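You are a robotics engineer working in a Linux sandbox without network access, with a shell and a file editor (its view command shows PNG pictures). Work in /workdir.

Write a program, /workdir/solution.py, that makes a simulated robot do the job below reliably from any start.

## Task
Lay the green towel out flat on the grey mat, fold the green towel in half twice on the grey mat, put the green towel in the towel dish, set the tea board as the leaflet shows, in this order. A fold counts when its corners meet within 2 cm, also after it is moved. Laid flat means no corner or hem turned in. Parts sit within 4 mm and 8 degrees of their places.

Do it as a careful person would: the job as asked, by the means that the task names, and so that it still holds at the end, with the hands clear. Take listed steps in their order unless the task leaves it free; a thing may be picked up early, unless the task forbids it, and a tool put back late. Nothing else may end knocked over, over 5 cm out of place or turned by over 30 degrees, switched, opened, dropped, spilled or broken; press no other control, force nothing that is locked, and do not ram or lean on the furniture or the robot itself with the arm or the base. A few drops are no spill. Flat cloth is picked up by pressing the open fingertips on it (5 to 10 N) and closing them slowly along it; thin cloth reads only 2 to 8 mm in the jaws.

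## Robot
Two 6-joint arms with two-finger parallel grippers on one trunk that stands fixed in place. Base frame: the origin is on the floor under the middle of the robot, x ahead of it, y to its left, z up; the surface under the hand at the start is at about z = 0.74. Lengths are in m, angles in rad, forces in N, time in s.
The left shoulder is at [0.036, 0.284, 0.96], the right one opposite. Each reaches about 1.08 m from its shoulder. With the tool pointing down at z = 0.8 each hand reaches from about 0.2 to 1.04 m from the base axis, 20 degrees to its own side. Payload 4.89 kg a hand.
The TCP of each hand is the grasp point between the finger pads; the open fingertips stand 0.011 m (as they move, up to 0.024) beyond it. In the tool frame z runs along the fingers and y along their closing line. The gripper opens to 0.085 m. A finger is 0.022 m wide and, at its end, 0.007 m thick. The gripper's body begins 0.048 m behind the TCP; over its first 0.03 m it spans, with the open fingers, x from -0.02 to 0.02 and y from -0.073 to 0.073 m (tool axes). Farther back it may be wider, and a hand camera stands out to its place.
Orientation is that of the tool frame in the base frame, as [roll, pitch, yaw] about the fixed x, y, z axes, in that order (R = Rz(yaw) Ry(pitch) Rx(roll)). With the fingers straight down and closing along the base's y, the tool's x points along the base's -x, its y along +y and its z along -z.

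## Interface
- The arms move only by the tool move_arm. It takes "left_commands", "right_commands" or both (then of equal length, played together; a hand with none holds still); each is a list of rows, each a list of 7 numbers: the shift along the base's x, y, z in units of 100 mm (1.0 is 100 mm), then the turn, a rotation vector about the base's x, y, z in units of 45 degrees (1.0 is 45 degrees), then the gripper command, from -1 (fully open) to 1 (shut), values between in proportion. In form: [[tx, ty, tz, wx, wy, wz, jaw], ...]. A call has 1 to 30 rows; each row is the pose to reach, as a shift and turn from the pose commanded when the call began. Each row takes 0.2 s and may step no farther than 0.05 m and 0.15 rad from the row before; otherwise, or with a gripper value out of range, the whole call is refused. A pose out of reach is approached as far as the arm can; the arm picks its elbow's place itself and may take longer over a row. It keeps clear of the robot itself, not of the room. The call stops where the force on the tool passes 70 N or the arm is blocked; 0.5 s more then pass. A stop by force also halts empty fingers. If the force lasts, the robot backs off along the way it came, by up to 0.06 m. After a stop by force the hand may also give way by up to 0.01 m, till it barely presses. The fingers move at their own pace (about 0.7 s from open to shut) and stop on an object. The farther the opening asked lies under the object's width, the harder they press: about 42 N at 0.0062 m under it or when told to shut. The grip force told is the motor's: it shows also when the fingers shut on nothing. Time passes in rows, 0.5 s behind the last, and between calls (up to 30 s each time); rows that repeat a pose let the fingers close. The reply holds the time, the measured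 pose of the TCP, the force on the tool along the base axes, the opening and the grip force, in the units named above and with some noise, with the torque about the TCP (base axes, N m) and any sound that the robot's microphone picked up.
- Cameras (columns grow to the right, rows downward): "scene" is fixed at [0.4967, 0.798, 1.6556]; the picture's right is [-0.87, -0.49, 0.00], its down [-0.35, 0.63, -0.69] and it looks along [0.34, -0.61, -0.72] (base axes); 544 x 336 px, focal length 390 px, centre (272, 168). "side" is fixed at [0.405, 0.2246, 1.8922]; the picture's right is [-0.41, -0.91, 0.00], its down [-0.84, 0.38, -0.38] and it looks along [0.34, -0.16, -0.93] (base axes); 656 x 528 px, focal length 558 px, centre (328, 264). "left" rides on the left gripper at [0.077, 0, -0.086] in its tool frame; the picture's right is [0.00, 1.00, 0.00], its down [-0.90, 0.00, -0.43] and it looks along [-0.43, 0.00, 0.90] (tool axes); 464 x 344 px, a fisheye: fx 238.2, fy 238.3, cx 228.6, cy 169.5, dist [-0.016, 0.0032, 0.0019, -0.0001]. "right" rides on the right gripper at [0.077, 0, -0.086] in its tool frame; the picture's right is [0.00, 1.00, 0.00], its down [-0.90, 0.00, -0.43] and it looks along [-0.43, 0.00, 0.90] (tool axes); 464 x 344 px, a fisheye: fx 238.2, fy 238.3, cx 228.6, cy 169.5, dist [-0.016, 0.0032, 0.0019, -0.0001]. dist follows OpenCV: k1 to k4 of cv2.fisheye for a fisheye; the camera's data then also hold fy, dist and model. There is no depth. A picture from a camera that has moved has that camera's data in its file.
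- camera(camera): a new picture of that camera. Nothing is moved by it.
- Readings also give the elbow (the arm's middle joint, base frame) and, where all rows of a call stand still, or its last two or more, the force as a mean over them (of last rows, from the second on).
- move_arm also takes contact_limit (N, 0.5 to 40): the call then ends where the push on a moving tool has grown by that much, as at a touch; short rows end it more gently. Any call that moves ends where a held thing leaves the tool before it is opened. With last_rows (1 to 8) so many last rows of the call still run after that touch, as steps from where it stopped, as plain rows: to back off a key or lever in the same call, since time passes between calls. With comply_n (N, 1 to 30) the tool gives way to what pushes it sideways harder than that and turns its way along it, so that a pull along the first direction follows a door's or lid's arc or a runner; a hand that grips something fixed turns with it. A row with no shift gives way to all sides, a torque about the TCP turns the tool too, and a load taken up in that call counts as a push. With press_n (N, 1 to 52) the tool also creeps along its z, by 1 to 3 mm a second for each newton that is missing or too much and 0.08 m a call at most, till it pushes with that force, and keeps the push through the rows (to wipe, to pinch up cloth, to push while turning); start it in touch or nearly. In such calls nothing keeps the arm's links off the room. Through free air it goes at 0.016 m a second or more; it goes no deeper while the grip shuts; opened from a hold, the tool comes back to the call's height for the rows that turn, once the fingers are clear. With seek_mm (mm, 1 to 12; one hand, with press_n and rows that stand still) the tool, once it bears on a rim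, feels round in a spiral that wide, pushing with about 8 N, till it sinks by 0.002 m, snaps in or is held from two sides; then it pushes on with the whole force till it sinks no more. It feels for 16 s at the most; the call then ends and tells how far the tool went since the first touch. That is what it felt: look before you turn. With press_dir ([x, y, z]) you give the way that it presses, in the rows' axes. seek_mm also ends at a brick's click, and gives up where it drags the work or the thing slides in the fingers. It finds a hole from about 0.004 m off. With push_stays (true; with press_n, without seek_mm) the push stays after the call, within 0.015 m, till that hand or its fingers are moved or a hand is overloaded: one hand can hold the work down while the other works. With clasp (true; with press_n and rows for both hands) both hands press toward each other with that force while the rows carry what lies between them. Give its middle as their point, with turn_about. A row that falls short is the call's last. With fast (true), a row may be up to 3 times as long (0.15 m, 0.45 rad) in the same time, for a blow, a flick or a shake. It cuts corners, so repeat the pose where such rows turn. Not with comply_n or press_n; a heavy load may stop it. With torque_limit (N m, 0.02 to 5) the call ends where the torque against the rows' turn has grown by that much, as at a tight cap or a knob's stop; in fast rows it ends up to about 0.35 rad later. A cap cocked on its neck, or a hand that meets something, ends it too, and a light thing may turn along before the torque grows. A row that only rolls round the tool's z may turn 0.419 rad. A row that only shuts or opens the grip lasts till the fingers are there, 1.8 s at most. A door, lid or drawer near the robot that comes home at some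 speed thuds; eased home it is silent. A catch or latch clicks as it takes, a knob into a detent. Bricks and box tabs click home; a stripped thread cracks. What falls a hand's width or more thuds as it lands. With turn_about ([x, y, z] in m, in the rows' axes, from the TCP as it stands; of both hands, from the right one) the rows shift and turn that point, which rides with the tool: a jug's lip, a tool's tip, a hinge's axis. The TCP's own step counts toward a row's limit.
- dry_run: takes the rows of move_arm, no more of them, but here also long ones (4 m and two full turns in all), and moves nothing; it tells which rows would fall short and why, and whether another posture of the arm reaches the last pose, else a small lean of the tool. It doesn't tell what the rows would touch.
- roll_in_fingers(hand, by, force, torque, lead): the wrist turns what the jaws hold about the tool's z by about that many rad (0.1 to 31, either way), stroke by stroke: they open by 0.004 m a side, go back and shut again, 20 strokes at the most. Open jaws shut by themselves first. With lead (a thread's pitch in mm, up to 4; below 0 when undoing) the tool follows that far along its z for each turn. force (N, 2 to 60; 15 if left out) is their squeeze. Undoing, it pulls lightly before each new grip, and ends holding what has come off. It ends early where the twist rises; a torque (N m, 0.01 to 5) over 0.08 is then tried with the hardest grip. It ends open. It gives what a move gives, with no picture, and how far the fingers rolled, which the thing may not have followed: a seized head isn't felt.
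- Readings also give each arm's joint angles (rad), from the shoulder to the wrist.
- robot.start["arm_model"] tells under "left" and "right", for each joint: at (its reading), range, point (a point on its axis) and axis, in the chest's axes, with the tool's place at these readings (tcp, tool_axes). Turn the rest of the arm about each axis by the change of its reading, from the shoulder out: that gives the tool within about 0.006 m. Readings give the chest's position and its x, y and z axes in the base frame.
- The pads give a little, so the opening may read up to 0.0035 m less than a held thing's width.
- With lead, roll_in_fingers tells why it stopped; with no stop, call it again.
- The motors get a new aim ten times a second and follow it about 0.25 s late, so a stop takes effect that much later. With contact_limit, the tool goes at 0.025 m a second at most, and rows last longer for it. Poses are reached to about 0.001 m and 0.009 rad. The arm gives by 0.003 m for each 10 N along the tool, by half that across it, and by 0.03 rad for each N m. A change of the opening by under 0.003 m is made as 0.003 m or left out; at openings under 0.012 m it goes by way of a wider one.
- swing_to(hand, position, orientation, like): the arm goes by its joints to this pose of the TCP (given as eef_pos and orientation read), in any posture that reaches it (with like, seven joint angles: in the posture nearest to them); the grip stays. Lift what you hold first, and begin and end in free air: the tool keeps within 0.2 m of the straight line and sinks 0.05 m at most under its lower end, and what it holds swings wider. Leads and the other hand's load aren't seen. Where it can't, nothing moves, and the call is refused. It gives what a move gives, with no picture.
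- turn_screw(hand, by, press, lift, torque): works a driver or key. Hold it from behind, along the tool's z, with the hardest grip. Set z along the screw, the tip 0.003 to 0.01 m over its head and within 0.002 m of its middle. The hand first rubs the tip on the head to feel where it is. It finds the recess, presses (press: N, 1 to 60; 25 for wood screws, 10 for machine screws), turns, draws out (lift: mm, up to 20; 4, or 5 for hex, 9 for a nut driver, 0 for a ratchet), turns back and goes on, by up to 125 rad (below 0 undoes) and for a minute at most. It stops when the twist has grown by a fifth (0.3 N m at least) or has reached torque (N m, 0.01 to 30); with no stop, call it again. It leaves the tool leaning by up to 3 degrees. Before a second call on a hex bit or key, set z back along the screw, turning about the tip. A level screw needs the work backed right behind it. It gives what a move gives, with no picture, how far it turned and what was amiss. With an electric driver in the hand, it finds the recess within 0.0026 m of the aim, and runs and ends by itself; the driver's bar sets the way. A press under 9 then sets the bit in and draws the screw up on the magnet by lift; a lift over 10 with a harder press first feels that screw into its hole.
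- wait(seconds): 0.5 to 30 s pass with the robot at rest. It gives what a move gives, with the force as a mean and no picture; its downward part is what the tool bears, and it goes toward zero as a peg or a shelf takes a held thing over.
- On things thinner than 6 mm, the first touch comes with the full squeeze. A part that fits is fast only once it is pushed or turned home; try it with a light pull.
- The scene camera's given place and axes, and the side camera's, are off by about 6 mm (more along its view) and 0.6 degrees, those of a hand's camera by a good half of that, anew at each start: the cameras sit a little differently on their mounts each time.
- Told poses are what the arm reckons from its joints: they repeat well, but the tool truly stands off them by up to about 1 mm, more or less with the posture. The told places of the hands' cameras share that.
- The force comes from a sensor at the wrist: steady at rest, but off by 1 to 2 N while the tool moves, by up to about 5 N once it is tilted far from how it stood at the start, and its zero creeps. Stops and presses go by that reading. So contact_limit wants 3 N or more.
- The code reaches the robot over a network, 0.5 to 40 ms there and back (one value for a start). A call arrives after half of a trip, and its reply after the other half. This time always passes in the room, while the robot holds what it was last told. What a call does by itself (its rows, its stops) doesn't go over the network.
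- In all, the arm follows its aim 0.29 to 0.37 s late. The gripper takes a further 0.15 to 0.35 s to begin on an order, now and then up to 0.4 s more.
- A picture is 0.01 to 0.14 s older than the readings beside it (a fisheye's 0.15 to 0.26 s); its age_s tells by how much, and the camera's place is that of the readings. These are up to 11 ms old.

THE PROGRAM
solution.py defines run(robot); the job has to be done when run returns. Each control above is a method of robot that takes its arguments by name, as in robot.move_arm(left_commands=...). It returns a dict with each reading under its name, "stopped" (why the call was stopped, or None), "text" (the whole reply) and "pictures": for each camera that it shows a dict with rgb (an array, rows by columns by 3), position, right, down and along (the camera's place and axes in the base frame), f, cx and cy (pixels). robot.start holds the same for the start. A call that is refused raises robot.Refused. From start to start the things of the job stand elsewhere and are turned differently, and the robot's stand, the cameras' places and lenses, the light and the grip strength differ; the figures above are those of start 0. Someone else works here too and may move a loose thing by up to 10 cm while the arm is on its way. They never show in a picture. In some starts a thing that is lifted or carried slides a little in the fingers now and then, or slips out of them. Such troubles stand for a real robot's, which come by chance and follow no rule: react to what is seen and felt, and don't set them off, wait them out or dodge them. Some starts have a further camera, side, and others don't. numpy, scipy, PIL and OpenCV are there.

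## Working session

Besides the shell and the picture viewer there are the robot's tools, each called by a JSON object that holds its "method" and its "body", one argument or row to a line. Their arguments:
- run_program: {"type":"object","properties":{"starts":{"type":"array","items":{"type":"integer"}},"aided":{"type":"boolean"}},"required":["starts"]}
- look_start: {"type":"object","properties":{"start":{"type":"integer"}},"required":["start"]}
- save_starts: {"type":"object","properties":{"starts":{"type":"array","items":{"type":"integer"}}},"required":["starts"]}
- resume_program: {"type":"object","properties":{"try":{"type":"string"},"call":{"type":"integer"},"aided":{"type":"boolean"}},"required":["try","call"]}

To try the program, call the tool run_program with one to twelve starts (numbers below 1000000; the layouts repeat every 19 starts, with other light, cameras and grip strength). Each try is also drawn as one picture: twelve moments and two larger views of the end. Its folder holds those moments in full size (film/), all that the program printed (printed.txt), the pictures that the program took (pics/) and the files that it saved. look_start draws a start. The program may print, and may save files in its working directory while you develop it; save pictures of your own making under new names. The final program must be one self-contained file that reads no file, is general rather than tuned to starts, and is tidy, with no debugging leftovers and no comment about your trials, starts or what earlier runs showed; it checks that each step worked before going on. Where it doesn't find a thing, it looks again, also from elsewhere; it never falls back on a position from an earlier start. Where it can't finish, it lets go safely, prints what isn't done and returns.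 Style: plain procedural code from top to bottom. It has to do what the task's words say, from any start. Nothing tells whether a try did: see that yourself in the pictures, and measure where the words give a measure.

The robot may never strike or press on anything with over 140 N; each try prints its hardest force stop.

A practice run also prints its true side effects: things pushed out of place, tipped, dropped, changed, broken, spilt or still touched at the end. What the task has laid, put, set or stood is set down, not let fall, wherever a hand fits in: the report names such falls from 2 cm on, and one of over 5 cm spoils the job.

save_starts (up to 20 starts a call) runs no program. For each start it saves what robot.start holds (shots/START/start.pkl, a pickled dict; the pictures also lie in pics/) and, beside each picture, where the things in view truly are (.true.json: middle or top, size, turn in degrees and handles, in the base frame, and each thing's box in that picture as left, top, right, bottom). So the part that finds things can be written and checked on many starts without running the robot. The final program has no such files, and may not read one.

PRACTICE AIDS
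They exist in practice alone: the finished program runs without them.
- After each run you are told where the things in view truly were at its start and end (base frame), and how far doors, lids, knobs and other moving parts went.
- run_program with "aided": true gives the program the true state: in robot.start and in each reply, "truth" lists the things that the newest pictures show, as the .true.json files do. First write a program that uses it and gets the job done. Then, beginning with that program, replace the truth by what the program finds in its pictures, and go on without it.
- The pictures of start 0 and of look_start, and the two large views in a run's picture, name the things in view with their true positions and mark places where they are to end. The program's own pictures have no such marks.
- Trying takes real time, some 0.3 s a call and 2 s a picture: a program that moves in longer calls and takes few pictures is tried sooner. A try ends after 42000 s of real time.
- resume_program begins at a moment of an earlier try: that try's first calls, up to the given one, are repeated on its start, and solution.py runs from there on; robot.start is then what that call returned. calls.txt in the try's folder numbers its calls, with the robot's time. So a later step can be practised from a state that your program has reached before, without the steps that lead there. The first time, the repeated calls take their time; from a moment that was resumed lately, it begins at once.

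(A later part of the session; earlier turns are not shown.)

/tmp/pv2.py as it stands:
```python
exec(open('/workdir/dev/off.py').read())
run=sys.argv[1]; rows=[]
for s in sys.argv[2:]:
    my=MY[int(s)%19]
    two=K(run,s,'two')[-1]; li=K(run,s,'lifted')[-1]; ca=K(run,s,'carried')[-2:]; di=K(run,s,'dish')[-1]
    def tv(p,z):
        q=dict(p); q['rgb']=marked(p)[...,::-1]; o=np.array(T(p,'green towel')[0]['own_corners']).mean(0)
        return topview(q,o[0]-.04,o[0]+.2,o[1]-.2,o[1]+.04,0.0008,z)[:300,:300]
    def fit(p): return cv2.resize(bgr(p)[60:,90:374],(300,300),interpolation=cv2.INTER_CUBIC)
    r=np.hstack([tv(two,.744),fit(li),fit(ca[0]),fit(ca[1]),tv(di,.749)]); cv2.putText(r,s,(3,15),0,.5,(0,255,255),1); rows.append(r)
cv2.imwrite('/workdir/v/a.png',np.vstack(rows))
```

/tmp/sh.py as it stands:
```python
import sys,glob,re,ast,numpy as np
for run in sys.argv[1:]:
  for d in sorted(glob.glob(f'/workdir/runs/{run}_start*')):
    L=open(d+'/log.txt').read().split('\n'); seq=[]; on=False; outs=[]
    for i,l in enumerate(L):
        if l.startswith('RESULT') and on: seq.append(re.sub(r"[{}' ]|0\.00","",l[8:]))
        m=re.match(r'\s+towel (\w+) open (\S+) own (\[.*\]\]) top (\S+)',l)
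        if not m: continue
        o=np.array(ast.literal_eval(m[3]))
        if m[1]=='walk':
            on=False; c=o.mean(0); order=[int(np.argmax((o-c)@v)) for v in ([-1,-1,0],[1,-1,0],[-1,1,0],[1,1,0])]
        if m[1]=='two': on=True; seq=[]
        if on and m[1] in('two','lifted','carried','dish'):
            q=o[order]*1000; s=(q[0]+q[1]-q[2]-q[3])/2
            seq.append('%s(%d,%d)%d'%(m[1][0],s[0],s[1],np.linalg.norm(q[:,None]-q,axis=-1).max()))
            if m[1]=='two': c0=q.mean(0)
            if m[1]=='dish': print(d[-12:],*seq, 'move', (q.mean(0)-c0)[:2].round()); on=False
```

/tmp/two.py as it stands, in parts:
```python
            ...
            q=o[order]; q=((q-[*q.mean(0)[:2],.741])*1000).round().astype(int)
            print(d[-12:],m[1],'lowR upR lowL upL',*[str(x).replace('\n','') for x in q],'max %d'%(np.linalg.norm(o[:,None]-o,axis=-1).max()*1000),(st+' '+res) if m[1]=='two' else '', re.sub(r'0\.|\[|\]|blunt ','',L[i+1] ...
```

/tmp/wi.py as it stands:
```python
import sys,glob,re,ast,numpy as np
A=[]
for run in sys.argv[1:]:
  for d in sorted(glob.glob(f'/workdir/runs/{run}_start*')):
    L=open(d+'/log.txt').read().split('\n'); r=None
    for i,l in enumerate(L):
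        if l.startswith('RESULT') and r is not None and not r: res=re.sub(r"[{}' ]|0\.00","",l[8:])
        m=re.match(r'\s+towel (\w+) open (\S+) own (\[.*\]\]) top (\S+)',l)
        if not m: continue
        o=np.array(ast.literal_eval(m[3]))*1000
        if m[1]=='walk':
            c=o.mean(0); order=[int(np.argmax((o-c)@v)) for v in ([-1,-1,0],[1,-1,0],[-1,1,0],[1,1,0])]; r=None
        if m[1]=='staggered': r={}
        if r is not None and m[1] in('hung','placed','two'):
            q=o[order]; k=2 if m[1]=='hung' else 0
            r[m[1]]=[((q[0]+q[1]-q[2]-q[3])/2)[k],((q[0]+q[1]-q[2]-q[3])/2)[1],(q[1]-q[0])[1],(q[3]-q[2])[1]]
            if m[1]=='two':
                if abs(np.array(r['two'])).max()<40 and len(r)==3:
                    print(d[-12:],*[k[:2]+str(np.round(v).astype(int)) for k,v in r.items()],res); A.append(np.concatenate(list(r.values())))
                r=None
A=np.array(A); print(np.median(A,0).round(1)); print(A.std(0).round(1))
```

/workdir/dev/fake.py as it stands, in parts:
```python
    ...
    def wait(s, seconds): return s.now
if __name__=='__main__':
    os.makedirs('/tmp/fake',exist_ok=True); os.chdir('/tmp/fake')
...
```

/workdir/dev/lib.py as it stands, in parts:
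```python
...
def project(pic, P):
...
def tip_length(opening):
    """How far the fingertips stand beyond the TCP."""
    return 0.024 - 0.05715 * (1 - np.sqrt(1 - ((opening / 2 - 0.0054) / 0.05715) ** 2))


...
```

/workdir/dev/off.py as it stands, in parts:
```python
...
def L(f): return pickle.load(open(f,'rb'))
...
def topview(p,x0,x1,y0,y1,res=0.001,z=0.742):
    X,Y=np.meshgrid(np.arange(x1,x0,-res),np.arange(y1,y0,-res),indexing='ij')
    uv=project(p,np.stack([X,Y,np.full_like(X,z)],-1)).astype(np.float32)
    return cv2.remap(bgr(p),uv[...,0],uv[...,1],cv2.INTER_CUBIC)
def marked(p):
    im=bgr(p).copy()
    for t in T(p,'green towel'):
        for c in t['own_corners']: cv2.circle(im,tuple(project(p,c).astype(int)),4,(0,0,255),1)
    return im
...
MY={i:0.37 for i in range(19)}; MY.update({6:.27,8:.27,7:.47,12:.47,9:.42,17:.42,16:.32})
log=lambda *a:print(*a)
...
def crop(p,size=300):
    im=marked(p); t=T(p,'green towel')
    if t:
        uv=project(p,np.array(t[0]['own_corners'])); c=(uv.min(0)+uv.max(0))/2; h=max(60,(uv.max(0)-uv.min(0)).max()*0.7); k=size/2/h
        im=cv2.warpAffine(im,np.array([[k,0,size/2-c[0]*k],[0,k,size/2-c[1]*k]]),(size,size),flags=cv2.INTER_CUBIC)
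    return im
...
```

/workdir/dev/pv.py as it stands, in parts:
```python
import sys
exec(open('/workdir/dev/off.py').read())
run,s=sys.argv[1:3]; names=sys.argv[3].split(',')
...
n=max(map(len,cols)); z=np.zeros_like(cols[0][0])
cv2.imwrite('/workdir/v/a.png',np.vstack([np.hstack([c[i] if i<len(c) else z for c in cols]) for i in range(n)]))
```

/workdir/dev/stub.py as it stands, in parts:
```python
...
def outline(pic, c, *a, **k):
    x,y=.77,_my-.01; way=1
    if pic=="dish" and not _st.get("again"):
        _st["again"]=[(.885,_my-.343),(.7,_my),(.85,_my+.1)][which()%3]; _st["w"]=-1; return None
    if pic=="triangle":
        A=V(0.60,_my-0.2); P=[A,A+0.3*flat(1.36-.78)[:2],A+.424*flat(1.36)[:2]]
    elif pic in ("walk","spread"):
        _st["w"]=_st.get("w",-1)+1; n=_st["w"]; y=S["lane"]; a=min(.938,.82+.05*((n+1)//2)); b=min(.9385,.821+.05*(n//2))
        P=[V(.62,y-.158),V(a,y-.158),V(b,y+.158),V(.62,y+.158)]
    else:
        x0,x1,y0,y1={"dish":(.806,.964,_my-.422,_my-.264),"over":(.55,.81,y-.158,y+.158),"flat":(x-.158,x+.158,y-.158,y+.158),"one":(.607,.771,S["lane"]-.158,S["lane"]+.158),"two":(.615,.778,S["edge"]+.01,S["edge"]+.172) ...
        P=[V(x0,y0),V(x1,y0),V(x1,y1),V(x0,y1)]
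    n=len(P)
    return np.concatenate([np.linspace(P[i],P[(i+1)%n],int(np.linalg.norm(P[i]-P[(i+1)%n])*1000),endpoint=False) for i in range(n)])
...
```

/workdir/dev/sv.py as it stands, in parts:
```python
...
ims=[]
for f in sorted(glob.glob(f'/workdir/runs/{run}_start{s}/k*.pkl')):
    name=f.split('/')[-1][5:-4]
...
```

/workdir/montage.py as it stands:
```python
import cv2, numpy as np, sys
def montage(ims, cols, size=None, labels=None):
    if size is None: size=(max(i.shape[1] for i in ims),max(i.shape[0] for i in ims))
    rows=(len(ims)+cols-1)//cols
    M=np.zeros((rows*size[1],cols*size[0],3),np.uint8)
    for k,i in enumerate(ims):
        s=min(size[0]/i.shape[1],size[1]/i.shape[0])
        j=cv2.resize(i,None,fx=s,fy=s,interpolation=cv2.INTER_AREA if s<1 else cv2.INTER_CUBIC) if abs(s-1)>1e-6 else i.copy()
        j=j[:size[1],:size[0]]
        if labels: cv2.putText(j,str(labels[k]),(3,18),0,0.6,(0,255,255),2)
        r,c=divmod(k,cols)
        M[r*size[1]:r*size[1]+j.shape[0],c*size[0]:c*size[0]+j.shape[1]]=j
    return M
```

```bash
cd /workdir && cp solution.py dev/old/sol079.py; cp /tmp/two.py /tmp/est.py /tmp/pr.py /tmp/sh.py /tmp/one.py /tmp/wi.py /tmp/pv2.py dev/old/; python3 /tmp/est.py 079 | sed 's/0\.\([23]\)[0-9] /\1:/g'; python3 /tmp/two.py 079 | sed 's/079_start//; s/lowR upR lowL upL//; s/  */ /g'
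```

```text
cornermat
10.2  126 dz 5 | 3: 7.0 (-1 2 -2 1) | 3: 6.2 (-1 1 -2 0) | 2: 6.1 (-1 1 -1 1) | 2: 6.3 (-2 1 -1 1)
12.8  128 dz 9 | 3:16.4 (-3 8 -6 0) | 3:15.3 (-2 8 -6 -0) | 2:14.1 (-2 7 -6 -1) | 2:13.9 (-2 7 -6 -1)
13.5  120 dz 2 | 3: 5.6 (-1 -0 -2 2) | 3: 4.8 (-1 -1 -1 2) | 2: 4.4 (-1 -0 -3 1) | 2: 4.1 (-1 -1 -2 1)
13.6  119 dz 6 | 3:17.4 (-2 11 -2 3) | 3:17.6 (-3 11 -2 0) | 2:15.5 (-1 11 -4 -0) | 2:16.2 (-2 11 -3 0)
13.7  118 dz11 | 3:17.5 (-1 11 -1 6) | 3:15.9 (-1 10 -2 5) | 2:14.5 (-1 10 -1 3) | 2:13.4 (-1 9 -1 2)
14.2  131 dz 4 | 3: 9.9 (-2 3 -2 4) | 3: 8.8 (-2 2 -1 4) | 2: 7.7 (-2 0 -2 3) | 2: 7.1 (-1 1 -2 2)
14.3  122 dz 5 | 3:13.3 (-6 -1 -3 3) | 3:12.0 (-5 -1 -3 2) | 2:12.0 (-6 -1 -3 2) | 2:11.1 (-5 -1 -2 2)
15.0  130 dz 9 | 3: 8.6 (-0 5 -2 2) | 3: 7.7 (-0 4 -3 2) | 2: 8.2 (-1 3 -3 2) | 2: 7.8 (-1 3 -2 1)
15.6  128 dz 6 | 3:22.8 (-3 15 -3 1) | 3:22.2 (-3 15 -3 -0) | 2:20.6 (-2 14 -3 1) | 2:20.6 (-2 14 -2 -0)
16.4  118 dz11 | 3: 8.8 (-1 2 -0 6) | 3: 8.7 (-0 3 -0 6) | 2: 6.5 (-1 -1 -1 5) | 2: 6.6 (-2 -1 -0 5)
16.6  130 dz 4 | 3:18.0 (-3 11 -2 0) | 3:18.9 (-4 10 -1 1) | 2:17.7 (-3 10 -1 0) | 2:18.3 (-4 8 -1 1)
16.6  118 dz 7 | 3:12.6 (-1 7 -2 4) | 3:13.4 (-1 8 -2 4) | 2:10.4 (-0 7 -3 2) | 2:11.5 (-1 6 -2 2)
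16.9  116 dz 6 | 3:18.9 (-1 15 -2 3) | 3:18.0 (-1 14 -2 0) | 2:16.3 (-1 14 -2 0) | 2:16.8 (-1 13 -1 1)
17.9  115 dz10 | 3:17.1 (-2 10 -2 4) | 3:17.3 (-2 10 -2 4) | 2:14.4 (-2 7 -2 2) | 2:14.2 (-2 8 -2 1)
18.0  114 dz 6 | 3:17.9 (-1 14 -2 5) | 3:17.0 (-0 13 -3 4) | 2:16.8 (-1 12 -3 3) | 2:16.0 (-1 11 -3 2)
21.7  128 dz14 | 3:20.5 (-1 15 -3 5) | 3:19.6 (-1 14 -3 3) | 2:17.5 (-1 12 -4 4) | 2:17.5 (-1 12 -4 4)
22.4  128 dz13 | 3:26.1 (-1 21 -1 7) | 3:24.9 (-1 20 -1 5) | 2:23.3 (-1 19 -2 3) | 2:22.7 (-1 20 -3 2)
22.8  114 dz 6 | 3:21.6 (-1 18 -2 4) | 3:21.2 (-1 17 -2 4) | 2:20.7 (-1 16 -3 4) | 2:22.3 (-1 17 -2 4)
22.9  118 dz12 | 3:25.8 (-8 2 -1 15) | 3:25.0 (-8 1 -2 14) | 2:22.6 (-9 -1 -2 12) | 2:22.4 (-9 -1 -1 13)
36.4  117 dz10 | 3:14.8 (-4 6 -3 -0) | 3: 8.1 (-3 0 -3 -1) | 2:12.6 (-4 4 -4 -1) | 2:12.5 (-3 4 -4 -0)
52.8  114 dz 7 | 3:27.7 (-1 25 -7 -1) | 3:27.8 (-1 25 -6 -1) | 2:26.0 (-1 23 -7 -1) | 2:26.7 (-1 23 -7 -2)
cornerdish
5.9  126 dz 4 | 3: 7.7 (-3 -0 -1 1) | 3: 8.6 (-4 0 -1 1) | 2: 3.7 (-3 -3 -2 -1) | 2: 3.1 (-3 -3 -2 -1)
10.6  120 dz 3 | 3: 5.6 (-2 -2 -2 2) | 3: 5.3 (-1 -1 -3 1) | 2: 2.6 (-2 -1 -3 -2) | 2: 2.3 (-1 -1 -3 -2)
11.4  131 dz 2 | 3:11.5 (-4 2 -2 0) | 3:10.3 (-4 2 -2 -0) | 2: 8.0 (-4 -0 -2 -1) | 2: 8.0 (-4 -0 -2 -1)
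12.2  122 dz 4 | 3:13.5 (-4 2 -4 1) | 3:13.0 (-4 2 -4 2) | 2: 9.8 (-3 1 -4 0) | 2: 9.5 (-3 1 -4 0)
12.7  118 dz12 | 3:12.8 (-1 6 -4 4) | 3:12.6 (-1 6 -4 4) | 2:10.2 (-2 4 -2 2) | 2:10.6 (-2 4 -2 2)
12.9  130 dz 9 | 3:18.4 (-6 4 -3 3) | 3:11.9 (-6 -2 -3 3) | 2:15.8 (-6 2 -3 1) | 2:15.3 (-5 2 -3 1)
14.5  115 dz 7 | 3:13.3 (-1 10 -5 -2) | 3:13.2 (-1 10 -5 -2) | 2:13.8 (-1 10 -6 -0) | 2:13.8 (-1 10 -6 -0)
16.3  116 dz 5 | 3:21.1 (-3 13 -3 1) | 3:20.3 (-3 13 -3 1) | 2:18.4 (-2 12 -4 -0) | 2:17.7 (-1 13 -5 -1)
16.4  119 dz 7 | 3:18.6 (-2 13 -3 1) | 3:19.1 (-2 13 -3 2) | 2:16.1 (-1 13 -4 0) | 2:16.9 (-1 13 -4 2)
18.7  128 dz11 | 3:28.3 (-4 18 -3 5) | 3:29.0 (-4 17 -2 7) | 2:26.0 (-3 17 -3 5) | 2:26.4 (-4 16 -3 6)
19.7  114 dz 6 | 3:23.9 (-6 11 -2 2) | 3:24.5 (-6 11 -2 3) | 2:22.0 (-6 8 -2 -2) | 2:22.0 (-6 9 -2 -2)
24.5  128 dz16 | 3:24.8 (-1 19 -1 6) | 3:24.5 (-2 18 -1 6) | 2:20.6 (-1 16 -1 5) | 2:21.3 (-1 15 -1 7)
29.4  117 dz 8 | 3:11.6 (-1 1 -1 9) | 3:11.9 (-1 1 -1 9) | 2: 9.1 (-1 1 -1 6) | 2: 8.9 (-1 1 -1 6)
114 two [-4 4 1] [10 2 1] [-5 3 2] [ -2 -10 7] max 18 stag R [-8 3] L [-4 -5] bare 9 l:28,r:2 165 161 010 0
114 dish [-2 3 4] [7 8 4] [-3 -1 6] [-1 -9 10] max 19 163 155 009 0
114 two [-4 5 2] [10 4 1] [-4 4 3] [ -4 -13 7] max 22 stag R [-7 5] L [-8 -3] bare 11 l:32,r:28 165 159 011 0
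114 two [-38 -93 4] [30 97 2] [ -24 -107 15] [ 31 101 4] max 215 stag R [-1 9] L [ 1 -1] bare 8 l:24,r:24 209 232 069 0
114 two [-6 7 1] [32 10 1] [-12 -3 1] [-14 -15 8] max 52 stag R [-12 18] L [-5 -2] bare 14 l:24,r:24 166 163 010 0
115 two [-3 3 1] [9 3 1] [-3 3 3] [-2 -7 11] max 17 stag R [-5 3] L [-3 -2] bare 8 l:36,r:32 166 159 009 0
115 dish [-2 -1 5] [3 6 4] [-1 0 6] [-1 -6 11] max 14 152 145 009 0
116 two [-3 4 2] [7 2 1] [-4 4 4] [ -2 -11 7] max 16 stag R [-2 9] L [-5 0] bare 8 l:32,r:29 166 163 009 0
116 dish [-1 3 5] [4 6 4] [-1 1 7] [ 0 -9 9] max 16 159 151 007 0
117 two [ 0 10 1] [ 1 -24 1] [ 1 12 11] [-3 3 6] max 36 stag R [-14 8] L [-1 1] bare 14 l:19,r:29 16 165 011 0
117 dish [-4 8 4] [ 1 -21 5] [-2 6 12] [ 4 7 11] max 29 159 157 011 0
118 two [-4 4 1] [10 2 1] [-6 -2 3] [-1 -4 8] max 16 stag R [-2 6] L [-8 0] bare 13 l:4,r:27 164 157 007 0
118 dish [-3 4 7] [7 8 4] [-5 -5 8] [-1 -6 12] max 18 16 157 014 0
118 two [-8 -3 1] [12 5 5] [-8 -6 3] [ 4 4 13] max 22 stag R [-1 7] L [-6 1] bare 8 l:27,r:23 17 161 011 0
118 two [-1 -3 3] [ 9 -3 1] [-6 2 3] [-1 4 12] max 16 stag R [-1 7] L [-3 -4] bare 9 l:4,r:21 165 158 016 0
118 dish [-3 -3 11] [8 1 9] [-4 1 18] [ 0 2 20] max 15 17 157 010 0
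118 two [-2 -2 3] [ 4 -2 1] [-2 7 4] [ 0 -4 12] max 13 stag R [-6 4] L [-4 -2] bare 10 l:32,r:27 163 159 013 0
118 dish [-3 -3 4] [2 0 4] [-1 5 8] [ 1 -2 16] max 12 161 155 010 0
119 two [-2 6 3] [ 4 -1 1] [-2 3 6] [-2 -8 7] max 13 stag R [-2 3] L [-3 -4] bare 8 l:39,r:28 163 16 011 0
119 dish [-1 5 6] [4 5 4] [-1 1 10] [-1 -9 11] max 16 158 154 007 0
120 two [-1 -7 2] [ 5 -5 1] [-4 5 1] [-1 5 3] max 13 stag R [-7 4] L [-1 -2] bare 11 l:48,r:67 163 159 005 0
120 dish [-2 -5 4] [ 4 -3 4] [-4 3 4] [0 5 7] max 10 167 152 008 
122 two [-1 3 5] [ 8 -1 3] [-6 -1 6] [-2 -2 8] max 14 stag R [-4 10] L [-9 -3] bare 11 l:27,r:25 162 158 012 0
122 dish [-2 2 9] [6 2 8] [-5 -3 10] [ 0 -2 12] max 12 163 153 012 
126 two [-2 -1 3] [ 5 -2 1] [-3 3 5] [ 0 -1 6] max 10 stag R [-7 4] L [-7 -4] bare 9 l:44,r:36 161 156 004 0
126 dish [-2 -1 6] [3 2 5] [-2 0 7] [ 2 -2 9] max 5 158 151 007 0
128 two [-1 7 3] [ 6 -5 1] [-4 6 5] [-2 -8 7] max 15 stag R [-2 8] L [-9 -1] bare 12 l:32,r:24 162 162 007 0
128 two [-1 5 5] [ 6 -1 2] [-3 0 11] [-3 -4 10] max 12 stag R [0 8] L [-1 -3] bare 9 l:48,r:19 162 161 008 0
128 dish [-2 9 10] [4 7 7] [-2 -6 18] [ 1 -9 14] max 18 155 163 012 0
128 two [-47 -61 -1] [49 79 10] [-39 -97 6] [36 80 15] max 196 stag R [-9 8] L [-2 -2] bare 9 l:24,r:24 207 226 071 0
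128 two [-1 12 4] [ 7 -8 1] [-1 0 15] [-4 -2 15] max 21 stag R [-7 5] L [8 6] bare 12 l:29,r:19 156 159 007 0
128 dish [-4 9 7] [9 7 4] [-1 -9 18] [-2 -8 20] max 24 157 161 010 0
128 two [-1 14 4] [ 7 -6 1] [-2 -2 14] [-3 -6 14] max 22 stag R [-6 7] L [3 3] bare 10 l:32,r:24 16 162 011 0
130 two [0 6 1] [10 -3 1] [-5 4 2] [-4 -6 5] max 16 stag R [-3 5] L [-11 2] bare 12 l:32,r:75 164 158 009 0
130 dish [ 1 3 12] [ 7 3 11] [-3 -1 12] [-4 -6 13] max 14 159 152 007 
130 two [-2 -1 2] [ 9 -1 1] [-4 3 3] [-3 -2 10] max 15 stag R [-2 10] L [-7 0] bare 12 l:41,r:2 162 158 009 0
130 dish [-3 -1 5] [7 4 5] [-3 1 7] [ 0 -2 14] max 12 163 153 005 
131 two [-20 -31 1] [15 60 1] [ -8 -98 4] [12 68 3] max 167 stag R [-1 4] L [-1 -2] bare 8 l:24,r:2 17 222 057 0
131 two [-1 -2 1] [8 2 1] [-6 0 2] [-2 2 5] max 14 stag R [-3 6] L [ 0 -2] bare 10 l:36,r:24 166 161 020 0
131 dish [ 0 -6 5] [7 3 4] [-4 0 5] [-4 2 6] max 11 17 16 012 8
```

```bash
cd /workdir && for s in 114 128 117; do echo == $s; grep -E "^(TIP|TROUBLE|FLAT|span|RESULT|flicker)" runs/079_start$s/log.txt | sed -E "s/ t=.*//; s/RESULT //; s/[{}']//g; s/^TIP (.) .*len ([0-9.]+) (\[[^]]*\]).*/T\1\2\3/; s/^span (.....).*/span\1/; s/ +/ /g; s/0\.0*([0-9])/.\1/g; s/FLAT (\[[^]]*\]) blunt ([0-9.]+).*/FLAT\1\2/" | tr '\n' ' ' | sed 's/TROUBLE \([a-z ]*\) \(l:\|T\|$\)/=> \1\n\2/g' | cut -c1-330; done; grep -E "^board|^STEP" runs/079_start130/log.txt | cut -c1-50 | head -8
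```

```text
== 114
r: .24 Tl.292[ .7 -.2 .2 ] Tr.408[.1 .2 .1] l: .28 span.296 FLAT[.317 .315].5 l: .24, r: .24 l: .28, r: .2 flicker l: .32 => the loose corners of the folded towel do not meet
l: .24 Tr.343[-.21 -.33 .49] Tl.344[ .118 -.15 -.4] Tl.336[-.5 .6 .4] Tr.324[-.25 -.82 -.32] Tr.327[ .5 -.6 .1] Tl.371[ .71 -.11 -.4] Tl.359[.1 .2 .7] Tr.408[-.12 .2 .12] flicker l: .24 span.286 flicker FLAT[.311 .312].14 l: .28, r: .24 l: .32, r: .28 => the loose corners of the folded towel do not meet
l: .12 l: .24 Tr.323[.4 .3 .2] Tl.424[ .156 -.52 -.39] Tl.384[-.11 .9 0. ] Tl.383[-.1 .3 .1] Tr.420[-0. -.8 .9] l: .24 span.288 flicker FLAT[.311 .312].16 => the towel does not lie flat on the mat
l: .2 Tr.248[-.87 -.1 -.45] Tr.224[-.28 -.7 -.4] Tl.452[ .79 .11 -.172] Tl.393[-.6 .1 .3] => the towel fell
l: .32 Tr.256[-.24 -.4 -.4] Tr.252[-.5 .8 -.1] Tl.384[ .22 -.7 -.9] Tl.373[-.3 -.1 .3] Tr.429[ 0. -.11 .4] l: .24 span.288 flicker FLAT[.316 .311].7 l: .28, r: .28 l: .24, r: .24 => the corners of the folded towel do not meet
l: .2 Tr.320[.1 .4 .4] Tl.375[ .29 -.9 -.3] Tl.368[-.11 -.1 .5] Tr.428[-.3 .5 .3] l: .24 span.268 FLAT[.315 .312].14 => the towel does not lie flat on the mat
l: .2 Tr.232[-.37 .3 -.75] Tr.232[-.8 0. .8] Tl.268[-.39 .52 -.4 ] Tr.355[-0. -.7 .3] Tl.364[ .6 0. -.1] Tl.360[-.4 .2 .3] Tr.424[ .1 -.6 .6] l: .2 span.211 => the towel did not come down spread out
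l: .4 Tr.247[-.6 -.14 -.1] Tr.236[ .7 -.1 .11] Tl.360[ .9 .5 -.3] Tl.356[-.1 .7 .1] Tr.424[-.1 -.3 .3] l: .28 span.282 flicker FLAT[.317 .313].8 l: .28, r: .24 l: .24, r: .24 => the loose corners of the folded towel do not meet
== 128
r: .29 Tl.256[.4 0. .4] Tr.432[ .3 -0. .3] l: .24 span.285 flicker FLAT[.311 .311].11 l: .24, r: .24 l: .32, r: .24 => the loose corners of the folded towel do not meet
l: .16 l: .29 Tr.328[ .3 -.5 .2] Tl.365[ .4 -.13 .7] Tl.368[-.1 -.2 .4] Tr.424[-.3 .1 .3] l: .35 span.283 => the towel did not come down spread out
l: .4 Tr.169[-.28 -.2 -.5] Tr.173[-.19 -.3 -.9] Tl.355[ .18 -.7 .13] Tl.364[ .3 -.1 .3] Tr.428[ .1 -.1 .2] l: .13 span.308 flicker flicker FLAT[.315 .307].6 l: .24, r: .19 l: .48, r: .19 l: .24 => the loose corners of the folded towel do not meet
l: .24 Tr.392[-0. -.1 .7] Tl.357[.3 .4 .4] Tl.356[.2 .5 .5] Tr.356[-.28 0. -.2] Tl.364[ .33 -.2 -.1] Tl.356[-.1 -.1 .7] Tr.420[ .2 -.1 .2] l: .24 span.280 flicker FLAT[.313 .312].7 l: .24, r: .24 l: .24, r: .24 => the corners of the folded towel do not meet
l: .24 Tr.319[.5 .3 .5] Tl.379[ .23 -.7 -.5] Tl.372[ .2 -.2 .1] Tr.429[.2 .2 .1] l: .4 => both free corners were pinched at once
l: .29 Tr.300[-.6 -.12 -.13] Tr.292[-.91 -.7 -.5] Tr.288[-.83 -.5 -.1] Tr.292[-.88 .3 -.5] => no corner of the hanging towel could be caught
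l: .24 Tr.261[-.13 0. -.4] Tr.256[-.6 .7 .2] Tl.372[ .48 -.19 -.5] Tl.364[ .1 -.3 .2] Tr.432[ .11 .3 -0. ] l: .24 span.260 flicker FLAT[.313 .309].10 l: .24, r: .24 l: .29, r: .19 flicker flicker l: .32 => the loose corners of the folded towel do not meet
l: .29 Tr.388[-.3 -.5 .3] Tl.384[ .16 -.7 -.4] Tl.380[ .2 -.4 -0. ] Tr.427[.9 .1 .1] l: .24 span.275 FLAT[.311 .31 ].10 l: .24, r: .24 l: .32, r: .24 => the loose corners of the folded towel do not meet
== 117
r: .24 Tl.256[ .3 -.5 .1] Tr.436[.12 .11 .2] l: .29 span.275 flicker flicker FLAT[.311 .301].7 => the towel does not lie flat on the mat
l: .19 Tr.232[-.25 .1 -.1 ] Tr.220[-.1 .8 .2] Tl.355[ .7 -.11 .7] Tl.360[-0. -.2 .2] Tr.428[.5 .3 .6] l: .29 span.266 FLAT[.305 .306].13 l: .24, r: .29 flicker l: .19, r: .29 flicker l: .32 
board [0.67913184 0.01036675 0.        ] 1.52 0.69
board [ 0.63513184 -0.01363325  0.        ] 1.52 0
STEP 0
board [ 0.63513184 -0.01363325  0.        ] 1.52 0
STEP 1
board [ 0.63513184 -0.01363325  0.        ] 1.52 0
STEP 2
board [ 0.63513184 -0.01363325  0.        ] 1.52 0
```

```bash
cd /workdir && cat > dev/att.py <<'E'
"""att.py RUN START:ATTEMPT ... -- names : one row per attempt, last picture of each name (name^ = first)"""
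exec(open('/workdir/dev/off.py').read())
import re
def attempts(run,s):
    out=[[]]; prev=False
    for l in open(f'/workdir/runs/{run}_start{s}/log.txt'):
        m=re.search(r' k(\d+)$',l)
        if m: out[-1].append(int(m[1]))
        if l.startswith('TROUBLE') and out[-1]: out.append([])
    fs={int(re.search(r'/k(\d+)_',f)[1]):f for f in glob.glob(f'/workdir/runs/{run}_start{s}/k*.pkl')}
    return [[fs[k] for k in a] for a in out]
if __name__=='__main__':
    run=sys.argv[1]; i=sys.argv.index('--'); rows=[]; W=int(min(300,1560/(len(sys.argv)-i-1)))
    for sa in sys.argv[2:i]:
        s,a=map(int,sa.split(':')); fs=attempts(run,s)[a-1]; row=[]; my=MY[s%19]
        for n in sys.argv[i+1:]:
            c=[f for f in fs if f.endswith('_'+n.rstrip('^')+'.pkl')]
            if not c: row.append(np.zeros((W,W,3),np.uint8)); continue
            p=L(c[0 if n[-1]=='^' else -1]); q=dict(p); q['rgb']=marked(p)[...,::-1]; n=n.rstrip('^')
            if n in('triangle','spread','walk','one','staggered','two'): im=topview(q,.52,1.0,my-.27,my+.21,.0016)
            elif n=='dish': im=topview(q,.745,1.025,my-.483,my-.203,.0009,.752)
            elif n in('hang','missed'): im=crop(p)
            else: im=marked(p)[:,60:404]
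            row.append(cv2.resize(np.clip(255*(im/255.)**.75,0,255).astype(np.uint8),(W,W),interpolation=cv2.INTER_AREA))
        r=np.hstack(row); cv2.putText(r,sa,(3,15),0,.5,(0,255,255),1); rows.append(r)
    cv2.imwrite('/workdir/v/a.png',np.vstack(rows))
E
rm -f v/a.png; python3 dev/att.py 079 114:3 114:6 114:7 128:2 128:5 117:1 -- hang triangle sheet laid spread walk
```

```text
(no output)
```

View /workdir/v/a.png

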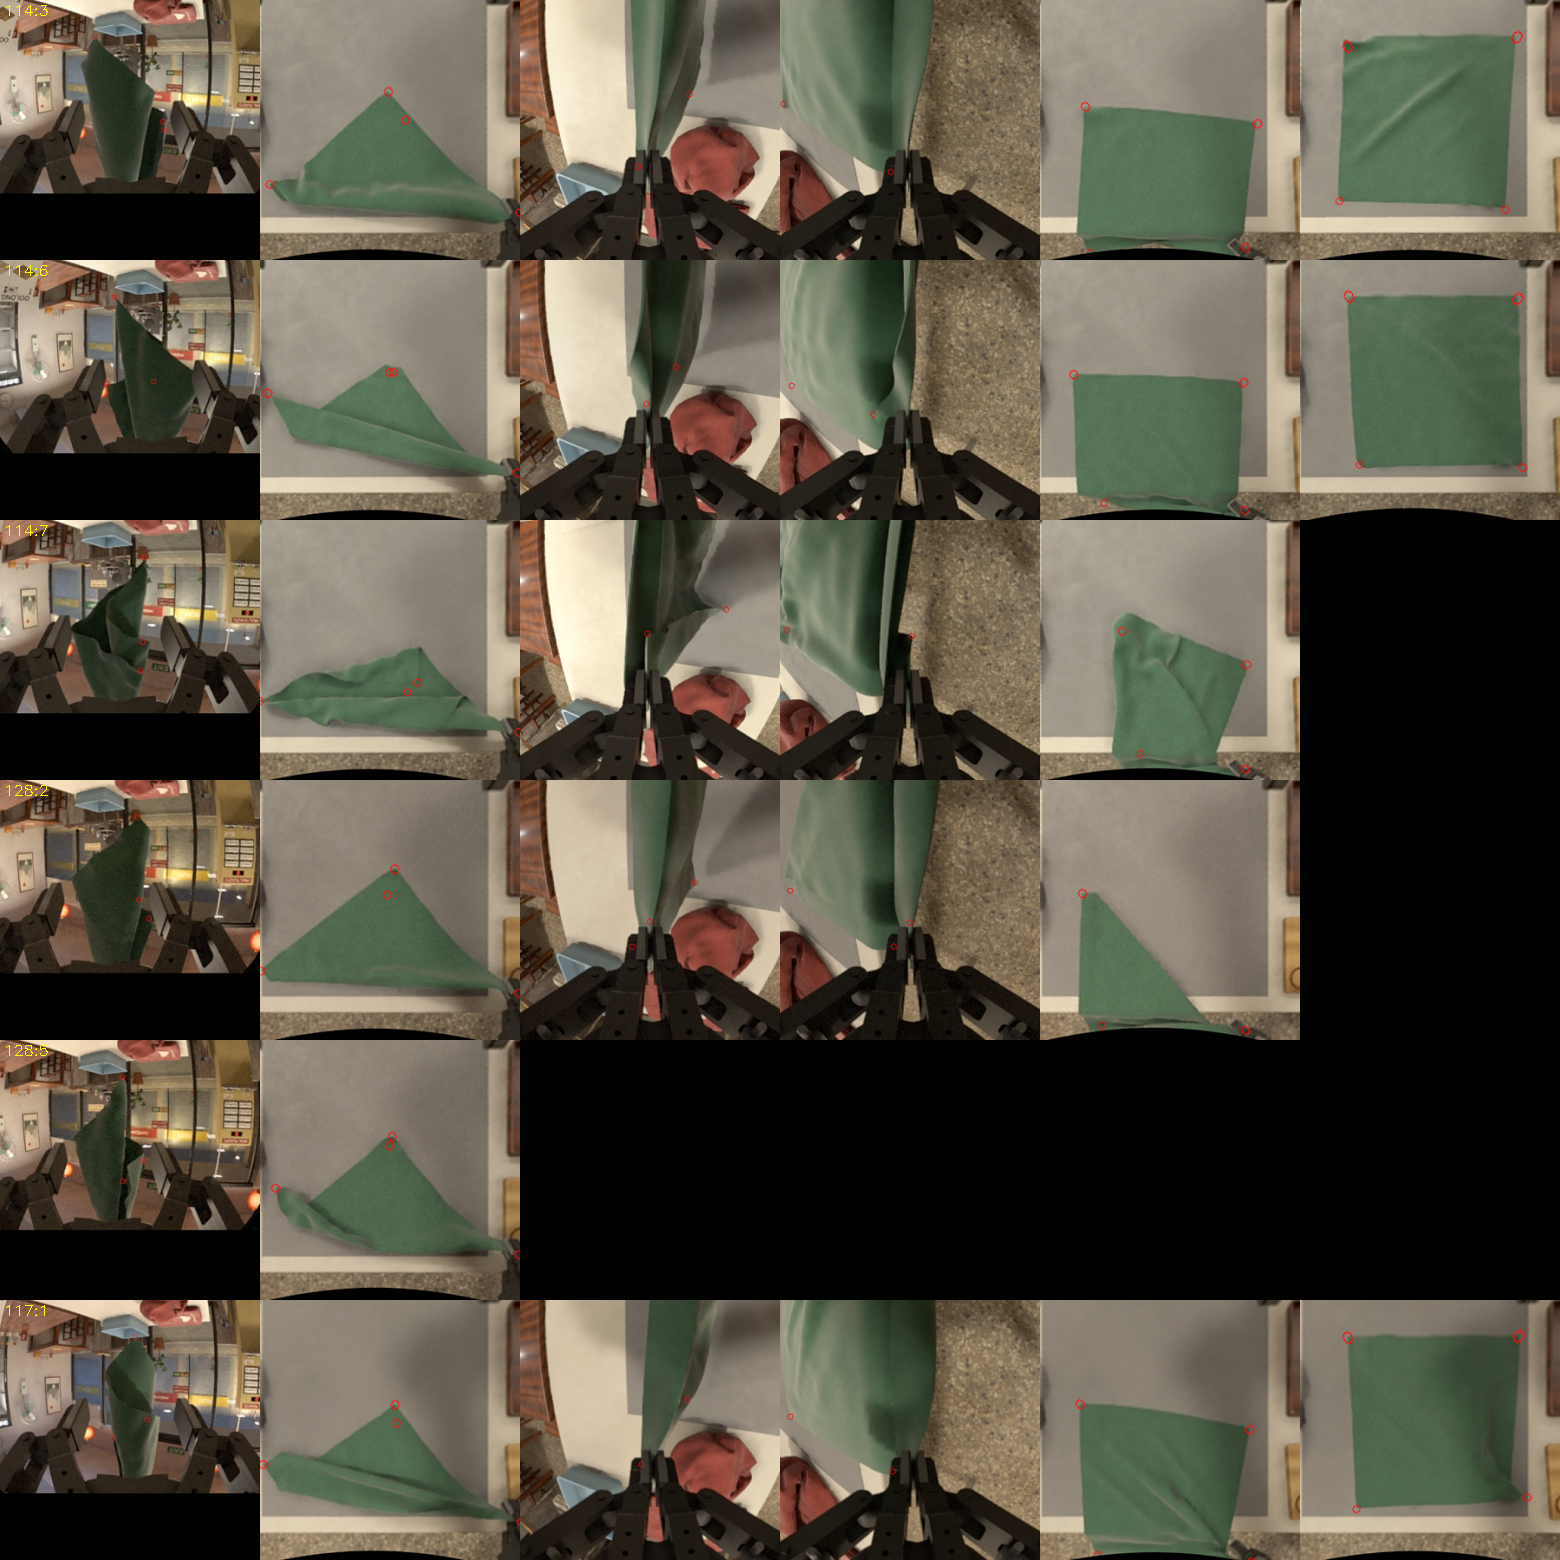

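```bash
cd /workdir && cat > /tmp/thin.py <<'E'
exec(open('/workdir/dev/att.py').read().split("if __name__")[0])
rows=[]
for run,s,a in [x.split(':') for x in sys.argv[1:]]:
    fs=attempts(run,int(s))[int(a)-1]; g=lambda n:[L(f) for f in fs if f.endswith('_'+n+'.pkl')]
    hem=g('hem')[-1]; st=g('stood')[0]; li=g('lifted')[0]; ma=g('margin')[-1]
    p,R=st['tcp']['left']; tip=p+R[:,2]*tip_length(.04)
    def tv(q):
        im=topview(q,tip[0]-.04,tip[0]+.02,tip[1]-.055,tip[1]+.055,.0003,.742)[:200,:366]
        gr=np.log(im.astype(np.float32).sum(-1)+8); h=ndimage.gaussian_filter(gr,1)-ndimage.gaussian_filter(gr,12)
        im=np.clip(255*(im/255.)**.6*np.exp(2*h)[...,None],0,255).astype(np.uint8).copy()
        for k in(-1,1):
            c=tip+k*.0235*R[:,1]; cv2.circle(im,(int((tip[1]+.055-c[1])/.0003),int((tip[0]+.02-c[0])/.0003)),2,(0,0,255),-1)
        return im
    def raw(q):
        u=project(q,q['tcp']['left'][0]+q['tcp']['left'][1][:,2]*.02).astype(int); im=bgr(q)[u[1]-70:u[1]+30,u[0]-91:u[0]+92]
        return np.clip(255*(cv2.resize(im,(366,200),interpolation=cv2.INTER_CUBIC)/255.)**.6,0,255).astype(np.uint8)
    r=np.hstack([tv(ma),tv(hem),tv(st),raw(li)]); cv2.putText(r,s+':'+a,(3,15),0,.5,(0,255,255),1); rows.append(r)
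cv2.imwrite('/workdir/v/a.png',np.vstack(rows))
E
rm -f v/a.png; python3 /tmp/thin.py 079:114:5 079:114:8 079:117:2 079:128:4 079:131:1 078:107:1 079:119:1
cat > /tmp/hs.py <<'E'
import sys,glob,re
for run in sys.argv[1:]:
  for d in sorted(glob.glob(f'/workdir/runs/{run}_start*')):
    hs=[]; sh=[]; on=False
    for l in open(d+'/log.txt'):
        if 'towel one' in l: hs=[]; on=True; sh=[]; res=[]
        b=re.match(r'\s+hem end (\S+) slope (\S+) bare (\S+) contrast (\S+)',l)
        if b: hs.append('%.0f/%.0f'%(float(b[3])*1000,float(b[4]))); last='end %.1f sl %s'%(float(b[1])*1000,b[2])
        m=re.match(r'\s+share l (\S+) F(\S+) rise(\S+) z(\S+)',l)
        if m and on: sh=m.groups()
        if on and l.startswith('RESULT'): res.append(re.sub(r"[{}' \n]|0\.00","",l[8:]))
        m=re.search(r'towel two.*spread (\S+)',l)
        if m and on: print(*res,d[-3:],m[1],*hs,last,*sh); on=False
E
python3 /tmp/hs.py 078 079 | sort
```

```text
l:19,r:22 107 0.219 11/2 11/8 6/8 end 2.1 sl -0.01 -0.15 9.2 0.0 0.7474
l:19,r:29 117 0.036 20/1 14/8 11/7 end 0.0 sl 0.03 -0.54 6.0 0.0 0.7475
l:24,r:2 131 0.167 3/8 8/8 3/7 end 0.0 sl -0.01 0.13 9.9 0.0 0.7469
l:24,r:24 114 0.053 18/2 14/8 5/7 end -0.3 sl -0.01 0.21 6.2 0.0 0.7479
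l:24,r:24 114 0.215 6/2 8/8 6/2 end 0.0 sl -0.00 0.20 6.1 0.0 0.7487
l:24,r:24 128 0.197 9/2 9/6 5/7 end 0.9 sl -0.00 0.42 6.9 0.4 0.7467
l:27,r:19 110 0.015 8/1 11/8 4/8 end -0.3 sl -0.00 -0.11 6.0 0.0 0.7468
l:27,r:23 118 0.023 12/2 8/7 3/6 end 0.3 sl -0.02 0.20 7.5 -1.2 0.7476
l:27,r:25 122 0.014 12/2 11/6 5/5 end 0.3 sl -0.01 -0.18 10.6 0.0 0.7465
l:28,r:2 114 0.018 6/2 7/8 9/8 5/8 end 0.3 sl 0.01 -0.35 5.3 0.0 0.7474
l:29,r:19 128 0.022 18/2 12/6 7/7 end 1.2 sl 0.01 -0.14 5.1 0.6 0.7476
l:29,r:29 106 0.021 12/2 6/8 8/8 4/6 end 0.0 sl -0.00 -0.55 10.5 0.0 0.7465
l:3,r:65 111 0.013 14/2 11/8 6/5 end 0.6 sl 0.01 0.23 5.4 0.5 0.7473
l:31,r:19 113 0.021 3/2 15/5 8/4 end 0.3 sl -0.00 0.43 8.8 0.3 0.7478
l:32,r:24 128 0.016 12/1 12/8 7/7 end 0.3 sl -0.01 -0.17 5.5 -0.5 0.7468
l:32,r:24 128 0.022 7/2 10/8 6/7 end 0.6 sl -0.00 -0.44 5.7 0.0 0.7469
l:32,r:27 118 0.014 8/2 5/8 10/8 6/6 end 0.6 sl -0.01 -0.29 7.0 0.0 0.7468
l:32,r:28 114 0.023 10/2 6/8 11/6 6/8 end 0.3 sl -0.01 -0.48 7.5 -1.3 0.7480
l:32,r:29 102 0.015 20/2 7/8 10/8 6/8 end 0.3 sl 0.01 -0.44 5.1 0.2 0.7473
l:32,r:29 116 0.017 15/2 5/8 8/8 5/8 end -0.6 sl -0.00 -0.45 7.0 0.0 0.7479
l:32,r:32 104 0.017 7/1 6/8 10/8 4/7 end -0.9 sl -0.00 0.18 6.8 0.0 0.7466
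l:32,r:75 130 0.017 7/2 12/7 7/8 end 0.9 sl -0.00 0.06 9.5 0.0 0.7480
l:33,r:3 107 0.028 7/2 8/8 5/7 end 1.8 sl -0.01 -0.49 8.8 0.0 0.7481
l:36,r:23 108 0.015 7/2 12/7 6/8 end 0.9 sl -0.00 -0.54 7.2 -0.9 0.7484
l:36,r:24 131 0.014 22/2 6/8 10/8 5/7 end 0.0 sl -0.00 0.46 7.3 0.4 0.7464
l:36,r:32 115 0.018 5/2 6/8 8/8 5/7 end -0.3 sl -0.01 -0.03 6.8 0.0 0.7467
l:36,r:33 t99 0.016 21/2 10/8 5/8 end 0.6 sl -0.00 -0.28 10.1 0.0 0.7477
l:39,r:28 119 0.014 19/2 8/8 4/7 end 0.3 sl -0.01 -0.38 7.7 0.0 0.7481
l:4,r:21 118 0.016 10/2 6/8 9/8 4/8 end 0.6 sl -0.00 -0.03 6.2 0.0 0.7467
l:4,r:27 118 0.017 20/2 13/8 6/8 end -0.3 sl -0.00 0.43 8.5 0.0 0.7465
l:41,r:2 130 0.015 11/2 12/7 6/8 end 0.6 sl -0.01 0.27 9.3 0.0 0.7481
l:41,r:36 112 0.016 15/2 11/7 4/8 end 0.9 sl 0.01 0.19 6.2 0.0 0.7489
l:43,r:19 103 0.012 13/1 11/8 7/8 end 0.9 sl -0.00 -0.48 7.4 0.0 0.7466
l:44,r:23 109 0.019 5/2 14/8 7/6 end -0.6 sl -0.01 0.19 6.2 0.0 0.7480
l:44,r:36 126 0.010 9/2 9/8 6/7 end -0.6 sl -0.02 0.26 6.6 -1.3 0.7472
l:48,r:19 128 0.013 10/2 7/7 9/6 6/6 end 1.2 sl 0.01 -0.50 6.0 0.6 0.7480
l:48,r:67 120 0.013 5/2 11/8 5/5 end -0.3 sl -0.00 -0.09 5.7 -0.6 0.7470
```

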